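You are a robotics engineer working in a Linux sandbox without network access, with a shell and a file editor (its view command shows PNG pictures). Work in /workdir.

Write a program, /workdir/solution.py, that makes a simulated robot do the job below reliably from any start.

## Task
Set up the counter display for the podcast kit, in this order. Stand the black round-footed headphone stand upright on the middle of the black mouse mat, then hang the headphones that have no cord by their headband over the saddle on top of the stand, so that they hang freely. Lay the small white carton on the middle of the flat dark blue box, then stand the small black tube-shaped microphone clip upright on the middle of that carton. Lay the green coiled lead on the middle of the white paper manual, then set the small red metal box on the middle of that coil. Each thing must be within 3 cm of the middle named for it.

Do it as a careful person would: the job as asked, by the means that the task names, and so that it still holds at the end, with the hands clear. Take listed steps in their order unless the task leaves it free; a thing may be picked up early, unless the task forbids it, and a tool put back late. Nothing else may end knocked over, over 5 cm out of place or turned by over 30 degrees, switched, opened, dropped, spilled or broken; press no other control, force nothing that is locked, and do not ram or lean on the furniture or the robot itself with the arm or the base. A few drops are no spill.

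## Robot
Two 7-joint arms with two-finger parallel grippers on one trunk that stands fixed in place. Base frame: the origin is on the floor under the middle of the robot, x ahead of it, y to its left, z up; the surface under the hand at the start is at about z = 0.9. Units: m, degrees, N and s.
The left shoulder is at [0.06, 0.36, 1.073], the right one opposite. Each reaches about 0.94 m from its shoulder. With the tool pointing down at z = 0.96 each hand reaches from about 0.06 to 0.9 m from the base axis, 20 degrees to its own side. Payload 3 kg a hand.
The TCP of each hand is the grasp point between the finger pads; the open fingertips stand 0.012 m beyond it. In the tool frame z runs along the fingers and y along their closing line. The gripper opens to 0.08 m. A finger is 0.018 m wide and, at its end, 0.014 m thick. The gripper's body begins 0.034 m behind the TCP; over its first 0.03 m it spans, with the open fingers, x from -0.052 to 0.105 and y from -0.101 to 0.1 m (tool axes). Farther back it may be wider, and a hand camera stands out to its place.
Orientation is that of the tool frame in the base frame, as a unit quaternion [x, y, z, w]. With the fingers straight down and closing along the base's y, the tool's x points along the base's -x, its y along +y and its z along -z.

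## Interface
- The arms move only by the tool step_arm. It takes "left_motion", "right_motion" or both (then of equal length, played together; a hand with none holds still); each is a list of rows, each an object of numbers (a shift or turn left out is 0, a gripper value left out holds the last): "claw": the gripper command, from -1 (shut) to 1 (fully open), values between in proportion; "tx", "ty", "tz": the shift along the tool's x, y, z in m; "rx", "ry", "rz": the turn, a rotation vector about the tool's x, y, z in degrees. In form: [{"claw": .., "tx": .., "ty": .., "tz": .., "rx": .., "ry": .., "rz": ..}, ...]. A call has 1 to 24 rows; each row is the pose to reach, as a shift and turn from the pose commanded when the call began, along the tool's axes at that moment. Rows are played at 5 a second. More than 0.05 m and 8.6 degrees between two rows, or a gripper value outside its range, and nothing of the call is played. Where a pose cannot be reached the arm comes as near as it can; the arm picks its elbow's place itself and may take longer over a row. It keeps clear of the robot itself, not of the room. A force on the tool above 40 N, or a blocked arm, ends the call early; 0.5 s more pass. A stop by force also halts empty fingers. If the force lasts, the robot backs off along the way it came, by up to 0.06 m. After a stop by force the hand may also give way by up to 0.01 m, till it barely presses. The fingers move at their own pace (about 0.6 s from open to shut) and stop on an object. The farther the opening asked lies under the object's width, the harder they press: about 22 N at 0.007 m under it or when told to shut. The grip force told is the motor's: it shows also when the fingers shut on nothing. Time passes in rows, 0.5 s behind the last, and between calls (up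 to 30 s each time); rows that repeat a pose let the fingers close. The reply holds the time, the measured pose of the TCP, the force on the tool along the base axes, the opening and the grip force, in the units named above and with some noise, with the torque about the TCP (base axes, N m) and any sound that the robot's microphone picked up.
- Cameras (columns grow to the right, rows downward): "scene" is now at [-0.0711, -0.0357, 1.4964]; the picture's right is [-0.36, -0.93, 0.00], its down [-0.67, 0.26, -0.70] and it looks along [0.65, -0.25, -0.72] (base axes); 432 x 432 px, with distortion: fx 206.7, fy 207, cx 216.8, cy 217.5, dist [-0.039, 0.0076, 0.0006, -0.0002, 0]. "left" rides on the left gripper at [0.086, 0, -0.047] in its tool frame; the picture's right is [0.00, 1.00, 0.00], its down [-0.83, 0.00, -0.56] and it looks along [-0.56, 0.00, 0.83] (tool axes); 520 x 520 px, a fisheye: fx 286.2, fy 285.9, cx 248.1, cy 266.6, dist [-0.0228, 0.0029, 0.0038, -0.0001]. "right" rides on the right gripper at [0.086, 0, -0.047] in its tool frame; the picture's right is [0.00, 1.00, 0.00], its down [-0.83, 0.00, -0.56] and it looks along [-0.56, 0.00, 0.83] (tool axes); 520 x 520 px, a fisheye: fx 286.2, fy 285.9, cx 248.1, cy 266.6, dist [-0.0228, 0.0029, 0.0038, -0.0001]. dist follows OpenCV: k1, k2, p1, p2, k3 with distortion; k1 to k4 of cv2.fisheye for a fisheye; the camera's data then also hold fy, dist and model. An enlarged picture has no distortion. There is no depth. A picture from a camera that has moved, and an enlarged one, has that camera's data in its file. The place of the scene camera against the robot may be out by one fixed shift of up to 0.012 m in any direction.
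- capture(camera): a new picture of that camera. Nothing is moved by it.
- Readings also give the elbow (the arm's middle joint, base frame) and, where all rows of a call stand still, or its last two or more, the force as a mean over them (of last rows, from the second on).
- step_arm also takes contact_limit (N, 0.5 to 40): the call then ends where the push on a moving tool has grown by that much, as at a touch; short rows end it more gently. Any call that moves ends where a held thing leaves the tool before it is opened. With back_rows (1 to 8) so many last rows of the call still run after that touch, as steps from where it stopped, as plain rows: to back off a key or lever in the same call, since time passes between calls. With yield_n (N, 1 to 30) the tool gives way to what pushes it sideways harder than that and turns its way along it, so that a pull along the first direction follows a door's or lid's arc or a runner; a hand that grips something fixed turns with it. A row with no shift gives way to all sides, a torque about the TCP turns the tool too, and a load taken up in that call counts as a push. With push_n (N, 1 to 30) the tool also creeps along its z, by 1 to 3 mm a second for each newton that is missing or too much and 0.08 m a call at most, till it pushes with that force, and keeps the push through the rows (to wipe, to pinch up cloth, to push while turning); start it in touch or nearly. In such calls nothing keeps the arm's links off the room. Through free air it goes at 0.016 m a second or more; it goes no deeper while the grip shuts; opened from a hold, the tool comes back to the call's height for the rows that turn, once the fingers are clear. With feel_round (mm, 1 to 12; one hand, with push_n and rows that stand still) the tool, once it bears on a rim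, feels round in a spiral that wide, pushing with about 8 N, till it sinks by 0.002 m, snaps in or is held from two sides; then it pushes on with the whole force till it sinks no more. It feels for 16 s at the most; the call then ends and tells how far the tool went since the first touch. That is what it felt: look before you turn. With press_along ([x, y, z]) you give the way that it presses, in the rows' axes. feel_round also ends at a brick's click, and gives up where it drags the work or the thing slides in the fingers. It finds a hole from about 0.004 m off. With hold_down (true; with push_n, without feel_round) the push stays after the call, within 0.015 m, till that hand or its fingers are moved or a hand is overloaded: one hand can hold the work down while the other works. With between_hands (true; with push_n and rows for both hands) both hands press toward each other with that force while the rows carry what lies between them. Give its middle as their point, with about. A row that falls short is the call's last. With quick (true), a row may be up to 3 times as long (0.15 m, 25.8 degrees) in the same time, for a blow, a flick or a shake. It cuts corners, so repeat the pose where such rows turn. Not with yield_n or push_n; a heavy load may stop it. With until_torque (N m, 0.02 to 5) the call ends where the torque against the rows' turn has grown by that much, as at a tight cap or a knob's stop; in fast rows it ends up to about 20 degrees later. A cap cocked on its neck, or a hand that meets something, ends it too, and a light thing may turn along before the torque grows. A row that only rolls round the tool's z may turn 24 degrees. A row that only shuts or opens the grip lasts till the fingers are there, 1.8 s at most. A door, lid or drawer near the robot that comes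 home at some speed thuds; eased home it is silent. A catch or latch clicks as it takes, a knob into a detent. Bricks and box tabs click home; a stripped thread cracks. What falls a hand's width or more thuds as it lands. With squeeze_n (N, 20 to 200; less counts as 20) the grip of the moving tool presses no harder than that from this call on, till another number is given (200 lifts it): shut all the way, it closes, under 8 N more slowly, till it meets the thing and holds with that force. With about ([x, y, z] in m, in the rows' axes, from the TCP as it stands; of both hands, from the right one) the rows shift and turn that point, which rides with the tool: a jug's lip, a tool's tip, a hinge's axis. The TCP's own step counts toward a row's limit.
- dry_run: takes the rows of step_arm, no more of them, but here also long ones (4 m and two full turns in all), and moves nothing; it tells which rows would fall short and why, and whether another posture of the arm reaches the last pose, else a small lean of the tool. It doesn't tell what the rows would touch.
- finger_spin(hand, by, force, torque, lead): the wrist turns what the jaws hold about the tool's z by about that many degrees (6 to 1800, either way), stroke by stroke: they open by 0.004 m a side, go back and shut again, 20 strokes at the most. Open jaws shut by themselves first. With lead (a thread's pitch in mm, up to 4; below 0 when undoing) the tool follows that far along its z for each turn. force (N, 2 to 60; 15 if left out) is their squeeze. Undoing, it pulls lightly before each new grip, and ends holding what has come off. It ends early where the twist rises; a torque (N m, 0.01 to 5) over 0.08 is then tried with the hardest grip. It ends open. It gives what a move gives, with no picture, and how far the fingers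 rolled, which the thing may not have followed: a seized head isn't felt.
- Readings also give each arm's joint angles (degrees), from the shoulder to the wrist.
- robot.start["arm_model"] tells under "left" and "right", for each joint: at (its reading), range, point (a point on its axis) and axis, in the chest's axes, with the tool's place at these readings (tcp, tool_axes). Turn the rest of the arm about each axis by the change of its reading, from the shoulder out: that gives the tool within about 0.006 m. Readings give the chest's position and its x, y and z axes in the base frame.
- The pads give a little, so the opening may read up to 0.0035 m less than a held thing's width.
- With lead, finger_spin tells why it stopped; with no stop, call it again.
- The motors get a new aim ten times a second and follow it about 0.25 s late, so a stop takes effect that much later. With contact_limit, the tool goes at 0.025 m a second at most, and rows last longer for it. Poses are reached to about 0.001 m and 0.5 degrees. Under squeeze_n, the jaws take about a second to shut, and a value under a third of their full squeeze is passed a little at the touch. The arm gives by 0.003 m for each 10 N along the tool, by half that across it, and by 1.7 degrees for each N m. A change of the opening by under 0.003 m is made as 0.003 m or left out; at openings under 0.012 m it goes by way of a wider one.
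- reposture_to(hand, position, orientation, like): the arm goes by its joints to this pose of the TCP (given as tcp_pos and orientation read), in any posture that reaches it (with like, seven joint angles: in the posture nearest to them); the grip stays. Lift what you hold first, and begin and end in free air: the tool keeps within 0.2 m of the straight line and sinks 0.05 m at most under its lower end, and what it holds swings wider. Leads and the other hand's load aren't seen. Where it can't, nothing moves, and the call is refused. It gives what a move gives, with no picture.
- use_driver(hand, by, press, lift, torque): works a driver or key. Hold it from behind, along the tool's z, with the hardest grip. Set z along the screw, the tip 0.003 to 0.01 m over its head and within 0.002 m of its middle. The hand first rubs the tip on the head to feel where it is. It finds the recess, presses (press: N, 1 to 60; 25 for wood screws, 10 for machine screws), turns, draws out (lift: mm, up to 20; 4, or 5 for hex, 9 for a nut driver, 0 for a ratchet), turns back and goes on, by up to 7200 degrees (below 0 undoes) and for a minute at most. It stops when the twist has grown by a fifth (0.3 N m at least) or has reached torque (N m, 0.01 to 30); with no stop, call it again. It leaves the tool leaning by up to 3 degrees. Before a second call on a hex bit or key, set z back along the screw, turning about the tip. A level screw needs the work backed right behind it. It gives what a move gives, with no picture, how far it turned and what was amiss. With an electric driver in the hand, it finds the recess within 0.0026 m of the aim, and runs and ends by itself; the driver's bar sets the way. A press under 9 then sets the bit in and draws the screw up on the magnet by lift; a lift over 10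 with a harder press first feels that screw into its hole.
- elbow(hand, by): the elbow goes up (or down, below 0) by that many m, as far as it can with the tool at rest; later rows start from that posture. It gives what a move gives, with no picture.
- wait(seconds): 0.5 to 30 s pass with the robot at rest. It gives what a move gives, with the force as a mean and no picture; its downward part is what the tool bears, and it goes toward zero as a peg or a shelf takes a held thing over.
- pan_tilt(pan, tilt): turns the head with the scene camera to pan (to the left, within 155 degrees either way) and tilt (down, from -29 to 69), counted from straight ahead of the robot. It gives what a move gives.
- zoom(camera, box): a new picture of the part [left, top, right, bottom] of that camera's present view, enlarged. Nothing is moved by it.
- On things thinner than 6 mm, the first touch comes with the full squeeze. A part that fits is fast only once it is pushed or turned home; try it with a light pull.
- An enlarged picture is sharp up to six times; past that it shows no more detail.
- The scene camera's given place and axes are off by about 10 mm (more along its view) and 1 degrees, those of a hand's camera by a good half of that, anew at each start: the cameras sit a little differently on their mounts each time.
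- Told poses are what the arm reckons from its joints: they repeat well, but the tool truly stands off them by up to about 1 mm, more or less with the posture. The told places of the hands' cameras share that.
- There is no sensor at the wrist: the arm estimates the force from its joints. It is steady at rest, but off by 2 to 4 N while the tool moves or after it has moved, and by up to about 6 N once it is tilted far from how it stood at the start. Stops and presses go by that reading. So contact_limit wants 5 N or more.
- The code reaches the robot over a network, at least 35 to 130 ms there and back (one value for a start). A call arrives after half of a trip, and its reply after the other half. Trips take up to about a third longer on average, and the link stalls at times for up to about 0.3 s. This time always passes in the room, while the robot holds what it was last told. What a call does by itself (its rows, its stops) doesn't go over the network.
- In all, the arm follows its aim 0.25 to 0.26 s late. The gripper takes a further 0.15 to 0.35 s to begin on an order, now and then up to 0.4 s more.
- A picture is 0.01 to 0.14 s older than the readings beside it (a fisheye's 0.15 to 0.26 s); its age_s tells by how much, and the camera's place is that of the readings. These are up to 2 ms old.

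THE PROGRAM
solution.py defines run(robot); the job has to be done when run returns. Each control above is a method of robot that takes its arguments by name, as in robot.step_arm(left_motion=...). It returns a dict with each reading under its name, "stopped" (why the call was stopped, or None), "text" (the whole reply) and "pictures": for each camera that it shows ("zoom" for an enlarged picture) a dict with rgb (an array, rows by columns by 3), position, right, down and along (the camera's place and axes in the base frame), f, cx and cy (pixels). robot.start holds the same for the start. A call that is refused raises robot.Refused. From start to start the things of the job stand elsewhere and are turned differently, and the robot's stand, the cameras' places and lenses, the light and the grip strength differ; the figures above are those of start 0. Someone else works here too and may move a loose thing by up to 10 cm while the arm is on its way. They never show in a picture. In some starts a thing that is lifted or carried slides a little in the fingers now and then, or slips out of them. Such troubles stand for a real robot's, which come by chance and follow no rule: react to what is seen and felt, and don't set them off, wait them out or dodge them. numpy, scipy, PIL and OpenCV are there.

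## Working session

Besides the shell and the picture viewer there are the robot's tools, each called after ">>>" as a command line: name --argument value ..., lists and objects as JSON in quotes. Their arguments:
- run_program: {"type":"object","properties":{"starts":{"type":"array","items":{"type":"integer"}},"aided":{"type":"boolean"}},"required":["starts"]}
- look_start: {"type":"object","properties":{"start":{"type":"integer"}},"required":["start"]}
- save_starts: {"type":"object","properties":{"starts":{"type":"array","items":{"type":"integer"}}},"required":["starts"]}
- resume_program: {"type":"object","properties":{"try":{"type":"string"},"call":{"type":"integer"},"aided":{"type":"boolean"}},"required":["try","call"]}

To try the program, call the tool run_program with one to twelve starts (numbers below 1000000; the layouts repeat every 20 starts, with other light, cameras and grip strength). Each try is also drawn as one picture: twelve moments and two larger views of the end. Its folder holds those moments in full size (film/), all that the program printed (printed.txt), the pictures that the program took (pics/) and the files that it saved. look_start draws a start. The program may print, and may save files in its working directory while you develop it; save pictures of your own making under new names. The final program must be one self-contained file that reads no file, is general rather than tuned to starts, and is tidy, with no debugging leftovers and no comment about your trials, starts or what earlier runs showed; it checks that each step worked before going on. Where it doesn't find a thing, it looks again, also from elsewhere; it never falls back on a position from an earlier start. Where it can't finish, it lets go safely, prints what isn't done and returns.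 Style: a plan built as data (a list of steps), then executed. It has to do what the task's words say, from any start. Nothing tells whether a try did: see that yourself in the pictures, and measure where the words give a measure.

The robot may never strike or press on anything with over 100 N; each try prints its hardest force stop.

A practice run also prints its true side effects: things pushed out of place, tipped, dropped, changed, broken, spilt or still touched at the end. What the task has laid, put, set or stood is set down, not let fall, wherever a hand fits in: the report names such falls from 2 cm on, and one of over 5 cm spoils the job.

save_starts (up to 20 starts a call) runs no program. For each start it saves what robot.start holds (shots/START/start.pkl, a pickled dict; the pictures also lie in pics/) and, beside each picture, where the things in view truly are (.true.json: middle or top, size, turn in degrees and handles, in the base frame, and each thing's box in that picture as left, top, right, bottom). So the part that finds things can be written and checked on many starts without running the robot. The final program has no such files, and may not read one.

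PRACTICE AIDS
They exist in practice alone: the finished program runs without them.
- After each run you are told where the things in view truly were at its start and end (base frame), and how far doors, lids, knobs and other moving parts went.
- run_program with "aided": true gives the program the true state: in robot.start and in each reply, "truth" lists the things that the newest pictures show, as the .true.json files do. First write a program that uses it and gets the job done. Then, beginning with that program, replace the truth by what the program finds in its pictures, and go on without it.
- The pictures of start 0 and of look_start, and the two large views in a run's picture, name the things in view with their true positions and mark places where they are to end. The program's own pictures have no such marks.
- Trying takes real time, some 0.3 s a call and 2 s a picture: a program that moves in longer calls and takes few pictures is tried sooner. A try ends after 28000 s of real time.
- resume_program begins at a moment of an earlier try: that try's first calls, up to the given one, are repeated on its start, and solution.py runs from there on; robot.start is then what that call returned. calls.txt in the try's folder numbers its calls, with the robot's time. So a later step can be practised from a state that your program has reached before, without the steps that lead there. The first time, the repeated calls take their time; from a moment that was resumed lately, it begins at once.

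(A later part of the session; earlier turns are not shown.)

View /workdir/view/a.png

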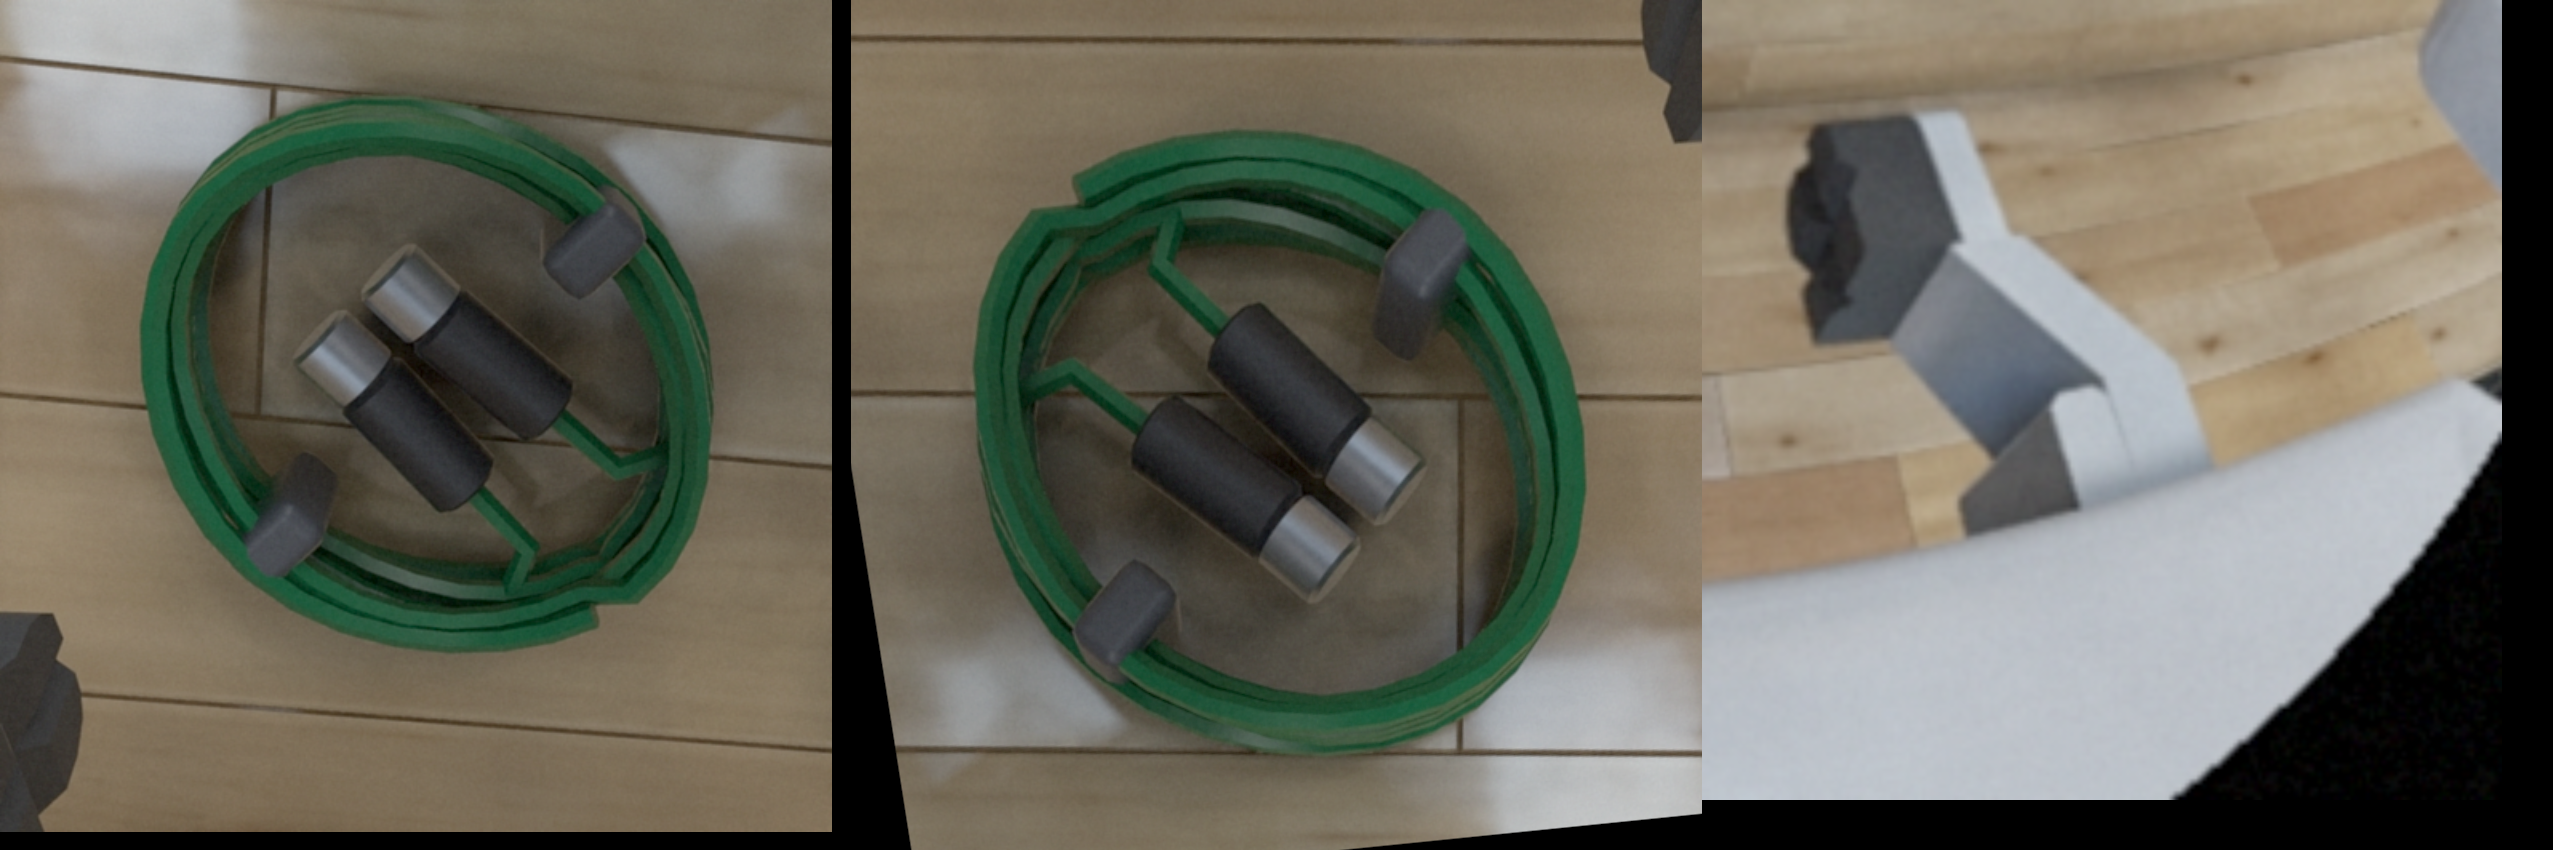

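```bash
cd /workdir; ls; ls dev dev/parts; cat dev/parts/p1_geometry.py
```

```text
dev
pics
runs
shots
solution.py
start0
view
dev:
col.py
e1.py
e2.py
e3.py
e4.py
e5.py
explib.py
geo.py
kin.py
montage.py
parts
shape0.py

dev/parts:
p1_geometry.py
p3_vision.py
"""Sets up the counter display for the podcast kit.

The job is the list PLAN at the end of this file. Every thing is known by a simple solid model and
a colour; its pose is found by fitting the model's outline to pictures. Every transfer is planned
against these models, looked at from close by, made by touch, and checked before the next one.
Units are metres and degrees; a pose is a 4 x 4 matrix in the robot's base frame.
"""
import itertools
import time
from dataclasses import dataclass, field

import cv2
import numpy as np
from scipy.spatial.transform import Rotation

# ------------------------------------------------------------------------------------------------
# Geometry
# ------------------------------------------------------------------------------------------------


def shift(x=0.0, y=0.0, z=0.0):
    pose = np.eye(4)
    pose[:3, 3] = x, y, z
    return pose


def turn(axis, degrees):
    i, j = {"x": (1, 2), "y": (2, 0), "z": (0, 1)}[axis]
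    cos, sin = np.cos(np.radians(degrees)), np.sin(np.radians(degrees))
    pose = np.eye(4)
    pose[[i, i, j, j], [i, j, i, j]] = cos, -sin, sin, cos
    return pose


def moved(pose, by):
    """The pose shifted along the base axes."""
    result = pose.copy()
    result[..., :3, 3] += by
    return result


def inverse(pose):
    return np.linalg.inv(pose)


def carry(pose, points):
    """Points (n, 3) taken through one pose or through an array of poses."""
    return points @ np.swapaxes(pose[..., :3, :3], -1, -2) + pose[..., None, :3, 3]


def length(vectors):
    return np.sqrt(np.einsum("...i,...i->...", vectors, vectors))


def unit(vectors):
    return vectors / np.maximum(length(vectors), 1e-12)[..., None]


def rotation_vector(matrices):
    flat = Rotation.from_matrix(matrices.reshape(-1, 3, 3)).as_rotvec()
    return flat.reshape(matrices.shape[:-1])


def rotation_matrix(vectors):
    return Rotation.from_rotvec(vectors.reshape(-1, 3)).as_matrix().reshape(vectors.shape + (3,))


def between(start, end, share):
    """The pose that lies this share of the way from start to end."""
    swing = rotation_vector(np.swapaxes(start[..., :3, :3], -1, -2) @ end[..., :3, :3])
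    result = start + (end - start) * share
    result[..., :3, :3] = start[..., :3, :3] @ rotation_matrix(swing * share)
    return result


def gap(start, end):
    """Distance and angle between two poses."""
    trace = np.einsum("...ij,...ij->...", start[..., :3, :3], end[..., :3, :3])
    return (length(end[..., :3, 3] - start[..., :3, 3]),
            np.degrees(np.arccos(np.clip((trace - 1) / 2, -1, 1))))


def heading(pose):
    return np.degrees(np.arctan2(pose[1, 0], pose[0, 0]))


def tilt(pose):
    return np.degrees(np.arccos(np.clip(pose[2, 2], -1, 1)))


def ramp(values, zero, one):
    return np.clip((values - zero) / (one - zero), 0, 1)


class Part:
    """A box or a cylinder (about its z axis), centred on its frame."""

    def __init__(self, size, frame, is_round=False):
        self.half, self.frame, self.is_round = np.array(size) / 2, frame, is_round
        self.back = inverse(frame)
        sides = (24 if size[0] > 0.03 else 12) if is_round else 4
        angles = (np.arange(sides) + 0.5) * 2 * np.pi / sides
        ring = np.c_[np.cos(angles), np.sin(angles), np.zeros(sides)] * self.half
        ring *= 1 if is_round else np.sqrt(2)
        up = np.array([0, 0, 1.0])
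        following = np.roll(ring, -1, 0)
        walls = unit(np.cross(following - ring, up))
        rise = up * self.half[2]
        self.edges = []
        for a, b, wall, before in zip(ring, following, walls, np.roll(walls, 1, 0)):
            self.edges += [(a + rise, b + rise, wall, up), (a - rise, b - rise, wall, -up),
                           (a - rise, a + rise, wall, before)]
        self.normals = np.vstack([walls, up, -up]) @ frame[:3, :3].T
        self.offsets = (np.r_[(walls * ring).sum(1), self.half[2], self.half[2]]
                        + self.normals @ frame[:3, 3])

    def distance(self, points):
        local = np.abs(carry(self.back, points))
        if self.is_round:
            beyond = np.c_[np.hypot(local[:, 0], local[:, 1]), local[:, 2]] - self.half[1:]
        else:
            beyond = local - self.half
        return length(np.maximum(beyond, 0)) + np.minimum(beyond.max(1), 0)

    def depth(self, origin, rays):
        """How far each ray runs before it enters this part; infinite where it misses."""
        slope = self.normals @ rays.T
        slope[slope == 0] = 1e-12
        reach = (self.offsets - self.normals @ origin)[:, None] / slope
        enter = np.where(slope < 0, reach, 0).max(0)
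        leave = np.where(slope > 0, reach, np.inf).min(0)
        return np.where(enter < leave, enter, np.inf)


def block(size, centre, lean=0.0):
    return Part(size, shift(*centre) @ turn("y", lean))


def drum(diameter, height, centre, along="z"):
    axis = {"x": turn("y", 90), "y": turn("x", 90), "z": np.eye(4)}[along]
    return Part((diameter, diameter, height), shift(*centre) @ axis, is_round=True)


def span(low, high):
    """A box given by two opposite corners."""
    low, high = np.array(low, float), np.array(high, float)
    return block(np.abs(high - low), (low + high) / 2)


class Solid:
    """A rigid union of parts, with sample points along their edges."""

    def __init__(self, parts, spacing=0.005):
        self.parts = parts
        samples, corners = [], []
        for part in parts:
            axes, origin = part.frame[:3, :3], part.frame[:3, 3]
            for a, b, first, second in part.edges:
                count = max(1, round(length(b - a) / spacing))
                corners += [axes @ a + origin, axes @ b + origin]
                rest = [axes @ unit(b - a), axes @ first, axes @ second]
                samples += [[axes @ (a + (b - a) * (i + 0.5) / count) + origin] + rest
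                            for i in range(count)]
        self.points, self.tangents, self.first, self.second = np.swapaxes(samples, 0, 1)
        self.corners = np.array(corners)
        low, high = self.corners.min(0), self.corners.max(0)
        self.centre, self.half = (low + high) / 2, (high - low) / 2
        self.radius = length(self.corners - self.centre).max()
        self.skin = thinned(np.vstack([self.corners, self.points]), 0.016)

    def distance(self, points, exact_within=0.05):
        """Signed distance of points from the solid; only a lower bound where they are far off."""
        result = length(np.maximum(np.abs(points - self.centre) - self.half, 0))
        near = result < exact_within
        if near.any():
            result[near] = np.min([part.distance(points[near]) for part in self.parts], 0)
        return result

    def depth(self, pose, origin, rays):
        """How far rays of the base frame run before they meet the solid at this pose."""
        origin, rays = (origin - pose[:3, 3]) @ pose[:3, :3], rays @ pose[:3, :3]
        result = np.full(len(rays), np.inf)
        near = length(np.cross(self.centre - origin, rays)) < self.radius
        if near.any():
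            result[near] = np.min([part.depth(origin, rays[near]) for part in self.parts], 0)
        return result


def thinned(points, cell):
    """One of the points for each cell of a grid, the earliest."""
    return points[np.unique(np.floor(points / cell), axis=0, return_index=True)[1]]
```

```bash
cd /workdir; cat dev/parts/p3_vision.py
```

```text
# ------------------------------------------------------------------------------------------------
# Vision
# ------------------------------------------------------------------------------------------------

COARSE = 4  # pixels per cell of the masks of a picture


def colour_maps(rgb):
    """For each colour, how well each pixel fits it (0 to 1), judged against the counter's wood."""
    image = cv2.GaussianBlur(rgb.astype(np.float32), (0, 0), 0.7)
    sample = image[::3, ::3].reshape(-1, 3)
    red, green, blue = sample.T
    wooden = (red > 1.12 * blue) & (green > 50) & (green > 0.75 * red) & (green < 1.08 * red)
    wood = np.median(sample[wooden], 0) if wooden.sum() > 200 else np.float32([145, 130, 105])
    relative = image / wood
    light = relative.mean(2)
    red, green, blue = np.moveaxis(np.log(relative + 0.04), 2, 0)
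    maps = {
        "blue": ramp(1.5 * blue - 0.5 * red - green, 0.75, 1.05) * ramp(relative[..., 2], 0.3, 0.45),
        "green": ramp(green - (red + blue) / 2, 0.06, 0.3),
        "red": ramp(red - green, 0.2, 0.5),
        "white": ramp(blue - red, 0.15, 0.5) * ramp(light, 0.55, 0.9),
    }
    plain = (1 - maps["blue"]) * (1 - maps["green"]) * (1 - maps["red"])
    maps["dark"] = ramp(relative[..., 0], 0.65, 0.3) * plain
    maps["wood"] = ramp(blue - red, 0.4, 0.25) * ramp(light, 0.4, 0.6) * plain
    return {name: values.astype(np.float32) for name, values in maps.items()}


def sample_at(image, pixels):
    """Interpolated values of an image at pixels (rows, columns, 2); zero outside it."""
    return cv2.remap(image, pixels.astype(np.float32), None, cv2.INTER_LINEAR)


class View:
    """A picture with its camera. `mount` is the camera's learnt offset, shared by its pictures."""

    def __init__(self, picture, camera, mount):
        self.picture, self.camera, self.mount = picture, camera, mount
        self.maps = colour_maps(picture["rgb"])
        self.size = np.array(picture["rgb"].shape[1::-1])
        self.focal = np.array([picture["f"], picture.get("fy", picture["f"])])
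        self.middle = np.array([picture["cx"], picture["cy"]])
        self.update()
        columns, rows = (np.arange(COARSE / 2 - 0.5, n, COARSE) for n in self.size)
        self.cells = np.stack(np.meshgrid(columns, rows), -1)
        self.local_rays = self.unproject(self.cells.reshape(-1, 2))
        self.clear = np.ones(self.cells.shape[:2], np.float32)
        self.hide(self.local_rays[:, 2] < np.cos(np.radians(LENS_HALF_ANGLE)))

    def update(self):
        told = np.array([self.picture[key] for key in ("right", "down", "along")], float)
        self.position = self.picture["position"] + self.mount[:3] @ told
        self.axes = rotation_matrix(self.mount[3:]).T @ told

    def distort(self, local):
        model, k = self.picture.get("model"), self.picture.get("dist")
        if model == "fisheye":
            radius = np.maximum(length(local[..., :2]), 1e-9)
            angle = np.arctan2(radius, local[..., 2])
            scale = angle * np.polyval([k[3], k[2], k[1], k[0], 1], angle ** 2) / radius
            return local[..., :2] * scale[..., None]
        flat = np.clip(local[..., :2] / np.maximum(local[..., 2:], 1e-6), -3, 3)
        if model == "radial":
            return flat * np.polyval([k[4], k[1], k[0], 1], length(flat) ** 2)[..., None]
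        return flat

    def project(self, points):
        return self.middle + self.focal * self.distort((points - self.position) @ self.axes.T)

    def unproject(self, pixels):
        """Unit rays in the camera's axes through these pixels."""
        flat = (pixels - self.middle) / self.focal
        angles = np.linspace(0, 1.5 if self.picture.get("model") == "fisheye" else 1.2, 300)
        radii = self.distort(np.c_[np.sin(angles), 0 * angles, np.cos(angles)])[:, 0]
        angle = np.interp(length(flat), np.maximum.accumulate(radii), angles)
        return np.c_[unit(flat) * np.sin(angle)[:, None], np.cos(angle)]

    @property
    def rays(self):
        return self.local_rays @ self.axes

    def hide(self, cells):
        """Marks cells, and those next to them, as telling nothing about the counter."""
        covered = cells.reshape(self.clear.shape).astype(np.uint8)
        self.clear[cv2.dilate(covered, np.ones((3, 3))) > 0] = 0

    def cell_values(self, cells, pixels):
        return sample_at(cells, (pixels + 0.5) / COARSE - 0.5)

    def shows(self, points):
        return self.cell_values(self.clear, self.project(points)[None])[0] > 0.5


@dataclass
class Outline:
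    """Sample points on a thing's outline in one view, with the way out of it in the picture."""
    view: View
    points: np.ndarray
    outward: np.ndarray
    contrasted: np.ndarray


class Vision:
    """Finds things in views, given what is known of the other things and of the counter."""

    def __init__(self, world):
        self.world = world

    def confusing(self, thing, view, rays):
        """Which rays end on something else that has the thing's colour."""
        result = np.zeros(len(rays), bool)
        for other in self.world.others(thing):
            if other.kind.colour == thing.kind.colour:
                result |= np.isfinite(other.kind.solid.depth(other.pose, view.position, rays))
        if thing.kind.colour in ("dark", "white"):
            result |= ~self.world.ends_on_counter(view.position, rays)
        return result

    def outline(self, thing, pose, view):
        """The part of the thing's outline that this view should show."""
        solid = thing.kind.look
        sight = solid.points - (view.position - pose[:3, 3]) @ pose[:3, :3]
        on_rim = (sight * solid.first).sum(1) * (sight * solid.second).sum(1) < 0
        if not on_rim.any():
            return None
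        points = carry(pose, solid.points[on_rim])
        normal = unit(np.cross(sight[on_rim], solid.tangents[on_rim]))
        normal *= np.sign((normal * (solid.first + solid.second)[on_rim]).sum(1))[:, None]
        normal = normal @ pose[:3, :3].T
        distance = length(points - view.position)
        margin = 0.0015 + 2 * distance / view.focal[0]
        rays = unit(points + normal * margin[:, None] - view.position)
        keep = view.shows(points) & np.isinf(solid.depth(pose, view.position, rays))
        for other in self.world.others(thing):
            keep &= other.kind.solid.depth(other.pose, view.position, rays) > distance - 0.004
        if keep.sum() < 3:
            return None
        points, normal, rays = points[keep], normal[keep], rays[keep]
        pixels = view.project(points)
        along = unit(view.project(points + 1e-4 * np.cross(normal, rays)) - pixels)
        outward = along[:, ::-1] * [1, -1]
        outward *= np.sign((outward * (view.project(points + 1e-4 * normal) - pixels)).sum(1))[:, None]
        return Outline(view, points, outward, ~self.confusing(thing, view, rays))

    @staticmethod
    def match(outline, colour, reach):
        """For each point: pixels to the best edge within reach, its strength, pixels a metre."""
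        view = outline.view
        scale = view.focal[0] / length(outline.points - view.position)
        limit = np.minimum(reach * scale + 1.5, 45)[:, None]
        shares = np.linspace(-1, 1, 31)
        steps, wing = limit * shares, np.maximum(limit / 12, 1.5 + 0.0005 * scale[:, None])
        pixels = view.project(outline.points)[:, None]

        def profile(offsets):
            return sample_at(view.maps[colour], pixels + offsets[..., None] * outline.outward[:, None])

        drop = profile(steps - wing) - profile(steps + wing)
        best = np.argmax(drop * (1 - 0.45 * np.abs(shares)), 1)[:, None]
        strength = np.take_along_axis(drop, best, 1)
        around = np.abs(steps - np.take_along_axis(steps, best, 1)) < 2 * wing
        weights = np.maximum(drop - 0.5 * strength, 0) * around + 1e-9
        return (steps * weights).sum(1) / weights.sum(1), strength[:, 0], scale

    def equations(self, thing, pose, view, reach):
        """Weighted linear equations for the step of the thing's pose and of the camera's mount."""
        outline = self.outline(thing, pose, view)
        if outline is None:
            return np.zeros((0, 6)), np.zeros((0, 6)), np.zeros(0)
        offset, strength, scale = self.match(outline, thing.kind.colour, reach)
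        points, pixels = outline.points, view.project(outline.points)
        slope = np.stack([((view.project(points + 1e-5 * axis) - pixels) * outline.outward).sum(1)
                          for axis in np.eye(3)], 1) / 1e-5
        noise = 1 + 0.001 * scale
        robust = 1 + (offset / (0.7 + 0.35 * reach * scale)) ** 2
        weight = (ramp(strength, 0.15, 0.7) * np.where(outline.contrasted, 1, 0.3)
                  / noise / np.sqrt(robust) / thing.kind.roughness)[:, None]
        of_thing = np.c_[slope, np.cross(points - thing.kind.middle(pose), slope)]
        of_camera = -np.c_[slope @ view.axes.T, np.cross(points - view.position, slope) @ view.axes.T]
        return of_thing * weight, of_camera * weight, offset * weight[:, 0]

    @staticmethod
    def prior(thing, pose, start, spread, axes):
        """Equations that hold a pose near its start, by the spread along and about these axes."""
        drift = np.r_[thing.kind.middle(pose) - thing.kind.middle(start),
                      rotation_vector(pose[:3, :3] @ start[:3, :3].T)]
        rows = np.kron(np.eye(2), axes.T) / np.r_[spread[:3], np.radians(spread[3:])][:, None]
        return rows, -rows @ drift

    @staticmethod
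    def stepped(thing, pose, step):
        middle = thing.kind.middle(pose)
        swing = np.eye(4)
        swing[:3, :3] = rotation_matrix(step[3:])
        return shift(*(middle + step[:3])) @ swing @ shift(*-middle) @ pose

    def refine(self, thing, start, views, spread=None, axes=np.eye(3), reaches=REACHES):
        """The pose near start whose outline fits the views best."""
        pose = start
        for reach in reaches:
            blocks = [self.equations(thing, pose, view, reach)[::2] for view in views]
            blocks.append(self.prior(thing, pose, start, spread or thing.kind.spread, axes))
            rows, values = np.vstack([b[0] for b in blocks]), np.hstack([b[1] for b in blocks])
            pose = self.stepped(thing, pose, np.linalg.solve(rows.T @ rows, rows.T @ values))
        return pose

    def calibrate(self, views):
        """Fits the poses of all things seen and the offsets of the cameras together."""
        things = self.world.others(None)
        starts = [self.world.levelled(thing) for thing in things]
        mounts = {view.camera: view.mount for view in views}
        slots = {key: slice(6 * i, 6 * i + 6)
                 for i, key in enumerate([thing.name for thing in things] + list(mounts))}
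        for reach in (0.012, 0.01, 0.007, 0.005, 0.003, 0.003, 0.002):
            normal, right = np.zeros((6 * len(slots),) * 2), np.zeros(6 * len(slots))

            def add(values, blocks):
                for key, rows in blocks.items():
                    right[slots[key]] += rows.T @ values
                    for other, other_rows in blocks.items():
                        normal[slots[key], slots[other]] += rows.T @ other_rows

            for thing, start in zip(things, starts):
                rows, values = self.prior(thing, thing.pose, start, thing.kind.spread, np.eye(3))
                add(values, {thing.name: rows})
                for view in views:
                    of_thing, of_camera, values = self.equations(thing, thing.pose, view, reach)
                    add(values, {thing.name: of_thing, view.camera: of_camera})
            for camera, mount in mounts.items():
                rows = np.diag(1 / MOUNT_SPREAD[camera])
                add(-rows @ mount, {camera: rows})
            step = np.linalg.solve(normal, right)
            for thing in things:
                thing.pose = self.stepped(thing, thing.pose, step[slots[thing.name]])
            for camera, mount in mounts.items():
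                mount += step[slots[camera]]
            for view in views:
                view.update()

    def quality(self, thing, pose, views, slack=0.002):
        """The share of the outline that the views bear out, and how many points they test."""
        good = tested = 0.0
        for view in views:
            outline = self.outline(thing, pose, view)
            if outline is None:
                continue
            _, strength, scale = self.match(outline, thing.kind.colour, slack * thing.kind.roughness)
            inside = view.project(outline.points) - outline.outward * (1.5 + 0.002 * scale)[:, None]
            filled = sample_at(view.maps[thing.kind.colour], inside[None])[0] > 0.25
            edged = strength > 0.25
            good += (edged & outline.contrasted).sum() + 0.25 * (~outline.contrasted & filled).sum()
            tested += outline.contrasted.sum() + (~outline.contrasted * np.where(filled, 0.3, 1)).sum()
        return good / (tested + 5), tested

    def evidence(self, thing, view):
        """An image that is 1 where the thing may be, -1 where it is not, 0 where nothing is told."""
        rays = view.rays
        told = ~self.confusing(thing, view, rays)
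        for other in self.world.others(thing):
            if other.held_by:
                told &= np.isinf(other.kind.solid.depth(other.pose, view.position, rays))
        told = cv2.erode(told.reshape(view.clear.shape).astype(np.float32), np.ones((2, 2)))
        told = cv2.resize(told * view.clear, tuple(view.size))
        return (2 * view.maps[thing.kind.colour] - 1) * told

    def candidates(self, thing, views, rest, level, bounds, count):
        """The likeliest poses of a thing that rests this way on this level, within the bounds."""
        solid, cell = thing.kind.look, thing.kind.search_cell
        reach = int((solid.radius + 0.02) / cell)
        xs, ys = (np.arange(low - reach * cell, high + reach * cell, cell) for low, high in bounds)
        grid = np.stack(np.meshgrid(xs, ys, [level], indexing="ij"), -1)[:, :, 0]
        images = [self.evidence(thing, view) for view in views]
        yaws = np.arange(0, thing.kind.period(rest), thing.kind.search_turn)
        scores = np.zeros((len(yaws),) + grid.shape[:2], np.float32)
        slices = thing.kind.slices(rest, reach)
        for height, template in slices:
            layer = sum(sample_at(image, view.project(grid + [0, 0, height]))
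                        for image, view in zip(images, views)) / len(views) / len(slices)
            for score, yaw in zip(scores, yaws):
                spin = cv2.getRotationMatrix2D((reach, reach), float(yaw), 1)
                score += cv2.filter2D(layer, -1, cv2.warpAffine(template, spin, template.shape))
        scores, grid = scores[:, reach:-reach, reach:-reach], grid[reach:-reach, reach:-reach]
        result, near = [], int(0.025 / cell)
        while len(result) < count and scores.size and scores.max() > 0.04:
            k, i, j = np.unravel_index(scores.argmax(), scores.shape)
            result.append((scores[k, i, j], shift(*grid[i, j]) @ turn("z", yaws[k]) @ rest))
            scores[np.arange(k - 2, k + 3) % len(yaws),
                   max(0, i - near):i + near + 1, max(0, j - near):j + near + 1] = 0
        return result
```

```bash
cd /workdir; cat dev/kin.py dev/montage.py dev/geo.py dev/explib.py
```

```text
import numpy as np
from scipy.spatial.transform import Rotation as Rot
class Arm:
    def __init__(s,m,chest=(0,0,1.073)):
        s.at=np.radians(m['at']); s.lim=np.radians(m['range']); s.pt=np.array(m['point'])+chest; s.ax=np.array(m['axis']); s.ax/=np.linalg.norm(s.ax,axis=1)[:,None]
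        s.tcp=np.array(m['tcp'])+chest; s.R=np.array(m['tool_axes']).T
    def fk(s,q):
        R=np.eye(3); t=np.zeros(3); P=[];A=[]
        for i in range(7):
            P.append(R@s.pt[i]+t); A.append(R@s.ax[i])
            r=Rot.from_rotvec(s.ax[i]*(q[i]-s.at[i])).as_matrix()
            t=t+R@(s.pt[i]-r@s.pt[i]); R=R@r
        p=R@s.tcp+t; P=np.array(P);A=np.array(A)
        return p,R@s.R,np.vstack([np.cross(A,p-P).T,A.T]),P
    def follow(s,q,p1,R1,n=60,W=np.ones(7)):
        p0,R0,_,_=s.fk(q); rv=Rot.from_matrix(R0.T@R1).as_rotvec()
        for a in np.linspace(0,1,n+1)[1:]:
            pt=p0+(p1-p0)*a; Rt=R0@Rot.from_rotvec(rv*a).as_matrix()
            for _ in range(2):
                p,R,J,_=s.fk(q); e=np.r_[pt-p,Rot.from_matrix(Rt@R.T).as_rotvec()]
                q=q+W*(J.T@np.linalg.solve((J*W)@J.T+1e-5*np.eye(6),e))
        return q
import pickle, numpy as np, json, sys
from PIL import Image
def load(i): return pickle.load(open(f'/workdir/shots/{i}/start.pkl','rb'))
def truth(i):
    d={}
    for c in ['scene','left','right']:
        for t in json.load(open(f'/workdir/shots/{i}/pics/000_{c}.true.json'))['things']:
            d[t['name']]=t
    return d
if __name__=='__main__':
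    for i in range(20):
        s=load(i); print(i, s['left_tcp_pos'], s['right_tcp_pos'], s['head pan, tilt'], s['chest position'], s['left_orientation'], s['right_orientation'])
        for n,t in truth(i).items():
            print('    ',n, t.get('centre',t.get('top')), t['size'], t['yaw'], t.get('tilt'), t.get('foot_top_z'))
import numpy as np, cv2, pickle, json
from PIL import Image
import sys; sys.path.insert(0,'/workdir/dev')
from explib import project, Rz, Ry, Rx, DOWN
from montage import load, truth
def rays(pic,uv):
    uv=np.atleast_2d(np.array(uv,float)); f=pic['f']; fy=pic.get('fy',f)
    x=(uv[:,0]-pic['cx'])/f; y=(uv[:,1]-pic['cy'])/fy
    if pic.get('model')=='fisheye':
        rd=np.hypot(x,y); th=rd.copy(); k=pic['dist']
        for _ in range(10):
            t2=th*th; th=rd/(1+t2*(k[0]+t2*(k[1]+t2*(k[2]+t2*k[3]))))
        s=np.sin(th)/np.maximum(rd,1e-9); d=np.c_[x*s,y*s,np.cos(th)]
    else:
        if pic.get('model')=='radial':
            K=np.eye(3); q=cv2.undistortPoints(np.c_[x,y][:,None],K,np.array(pic['dist']))[:,0]; x,y=q.T
        d=np.c_[x,y,np.ones_like(x)]; d/=np.linalg.norm(d,axis=1)[:,None]
    return d@np.array([pic['right'],pic['down'],pic['along']])
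def onplane(pic,uv,z):
    d=rays(pic,uv); return pic['position']+d*((z-pic['position'][2])/d[:,2])[:,None]
def tri(*pairs):
    A=np.zeros((3,3));b=np.zeros(3)
    for pic,uv in pairs:
        d=rays(pic,uv)[0]; M=np.eye(3)-np.outer(d,d); A+=M; b+=M@pic['position']
    p=np.linalg.solve(A,b)
    return p,[np.round(project(pic,p)[0]-uv,1) for pic,uv in pairs]
def ortho(pic,z=0.9,x0=0.05,x1=1.15,y0=-1.2,y1=0.9,res=0.002):
    xs=np.arange(x1,x0,-res); ys=np.arange(y1,y0,-res)
    X,Y=np.meshgrid(xs,ys,indexing='ij')
    uv=project(pic,np.c_[X.ravel(),Y.ravel(),np.full(X.size,z)]).reshape(*X.shape,2).astype(np.float32)
    return cv2.remap(pic['rgb'],uv[...,0],uv[...,1],cv2.INTER_LINEAR)
def grid(ims,n):
    H=max(i.shape[0] for i in ims); W=max(i.shape[1] for i in ims)
    ims=[np.pad(i,((0,H-i.shape[0]),(0,W-i.shape[1]),(0,0))) for i in ims]
    while len(ims)%n: ims.append(ims[0]*0)
    return np.vstack([np.hstack(ims[i:i+n]) for i in range(0,len(ims),n)])
def save(a,name): Image.fromarray(a).save('/workdir/view/'+name+'.png')
def gam(a,g=0.7): return (255*(a/255.)**g).astype(np.uint8)
import numpy as np, pickle, time
from scipy.spatial.transform import Rotation as Rot
DOWN=np.diag([-1.,1,-1])
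def Rz(d): return Rot.from_euler('z',d,degrees=True).as_matrix()
def Ry(d): return Rot.from_euler('y',d,degrees=True).as_matrix()
def Rx(d): return Rot.from_euler('x',d,degrees=True).as_matrix()
class X:
    def __init__(s,robot):
        s.r=robot; s.last=robot.start; s.saved=[]
    def pose(s,h):
        return np.array(s.last[h+'_tcp_pos']), Rot.from_quat(s.last[h+'_orientation']).as_matrix()
    def call(s,name,**k):
        t=time.time()
        r=getattr(s.r,name)(**k)
        if 'left_tcp_pos' in r: s.last=r
        print(name, 'real %.1f'%(time.time()-t), 'clock',r.get('clock'), 'stopped',r.get('stopped'), list(r.get('pictures',{}).keys()))
        return r
    def rows(s,h,p,R,claw=None,step=0.045,turn=8):
        p0,R0=s.pose(h)
        d=R0.T@(np.array(p)-p0); rv=Rot.from_matrix(R0.T@R).as_rotvec(degrees=True)
        n=int(max(1,np.ceil(np.linalg.norm(d)/step),np.ceil(np.linalg.norm(rv)/turn)))
        rows=[]
        for i in range(1,n+1):
            a=i/n
            row=dict(zip(['tx','ty','tz','rx','ry','rz'],map(float,np.r_[d*a,rv*a])))
            if claw is not None: row['claw']=claw
            rows.append(row)
        return rows
    def move(s,h,p,R,claw=None,step=0.045,turn=8,**k):
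        while True:
            rows=s.rows(h,p,R,claw,step,turn)
            r=s.call('step_arm',**{h+'_motion':rows[:24]},**k)
            if len(rows)<=24 or r['stopped']: break
        p1,R1=s.pose(h)
        print('  err',np.round(p1-p,4),np.round(Rot.from_matrix(R1.T@R).as_rotvec(degrees=True),1),'q',r[h+'_joint angles'],'F',r[h+'_ft_force'],'w',r[h+'_width'])
        return r
    def keep(s,tag,r):
        s.saved.append((tag,{k:v for k,v in r.items()}))
    def dump(s,name='rec.pkl'):
        pickle.dump(s.saved,open(name,'wb'))
def T(r): return {t['name']:t for t in r['truth']}
import cv2
def project(pic,P):
    P=np.atleast_2d(P)-pic['position']
    x,y,z=P@pic['right'],P@pic['down'],P@pic['along']
    f=pic['f']; fy=pic.get('fy',f)
    if pic.get('model')=='fisheye':
        r=np.hypot(x,y); th=np.arctan2(r,z); k=pic['dist']; t2=th*th
        s=th*(1+t2*(k[0]+t2*(k[1]+t2*(k[2]+t2*k[3]))))/np.maximum(r,1e-9)
        return np.c_[pic['cx']+f*x*s,pic['cy']+fy*y*s]
    x=x/z;y=y/z
    if pic.get('model')=='radial':
        k=pic['dist']; r2=x*x+y*y; g=1+r2*(k[0]+r2*(k[1]+r2*k[4]))
        x,y=x*g+2*k[2]*x*y+k[3]*(r2+2*x*x), y*g+k[2]*(r2+2*y*y)+2*k[3]*x*y
    return np.c_[pic['cx']+f*x,pic['cy']+fy*y]
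CAM=np.array([0.086,0,-0.047])
def lookpose(target,dist,az,el):
    """camera at dist from target, looking along azimuth az, el degrees below the horizontal"""
    d=Rz(az)@np.array([np.cos(np.radians(el)),0,-np.sin(np.radians(el))])
    R=Rz(az)@Ry(el-55.8)@DOWN
    return np.array(target)-d*dist-R@CAM,R
def shoot(x,h,tag,target,rad,full=False):
    p,R=x.pose(h); base=dict(x.r.start['pictures'][h]); R0=Rot.from_quat(x.r.start[h+'_orientation']).as_matrix()
    for k in ('right','down','along'): base[k]=R@R0.T@base[k]
    base['position']=p+R@CAM
    c=project(base,target)[0]; w=286*np.arctan(rad/np.linalg.norm(base['position']-target))
    box=[int(max(0,c[0]-w)),int(max(0,c[1]-w)),int(min(519,c[0]+w)),int(min(519,c[1]+w))]
    r=x.call('zoom',camera=h,box=box); x.saved.append((tag,r['pictures']['zoom']))
    if full:
        r=x.call('capture',camera=h); x.saved.append((tag+'_full',r['pictures'][h]))
```

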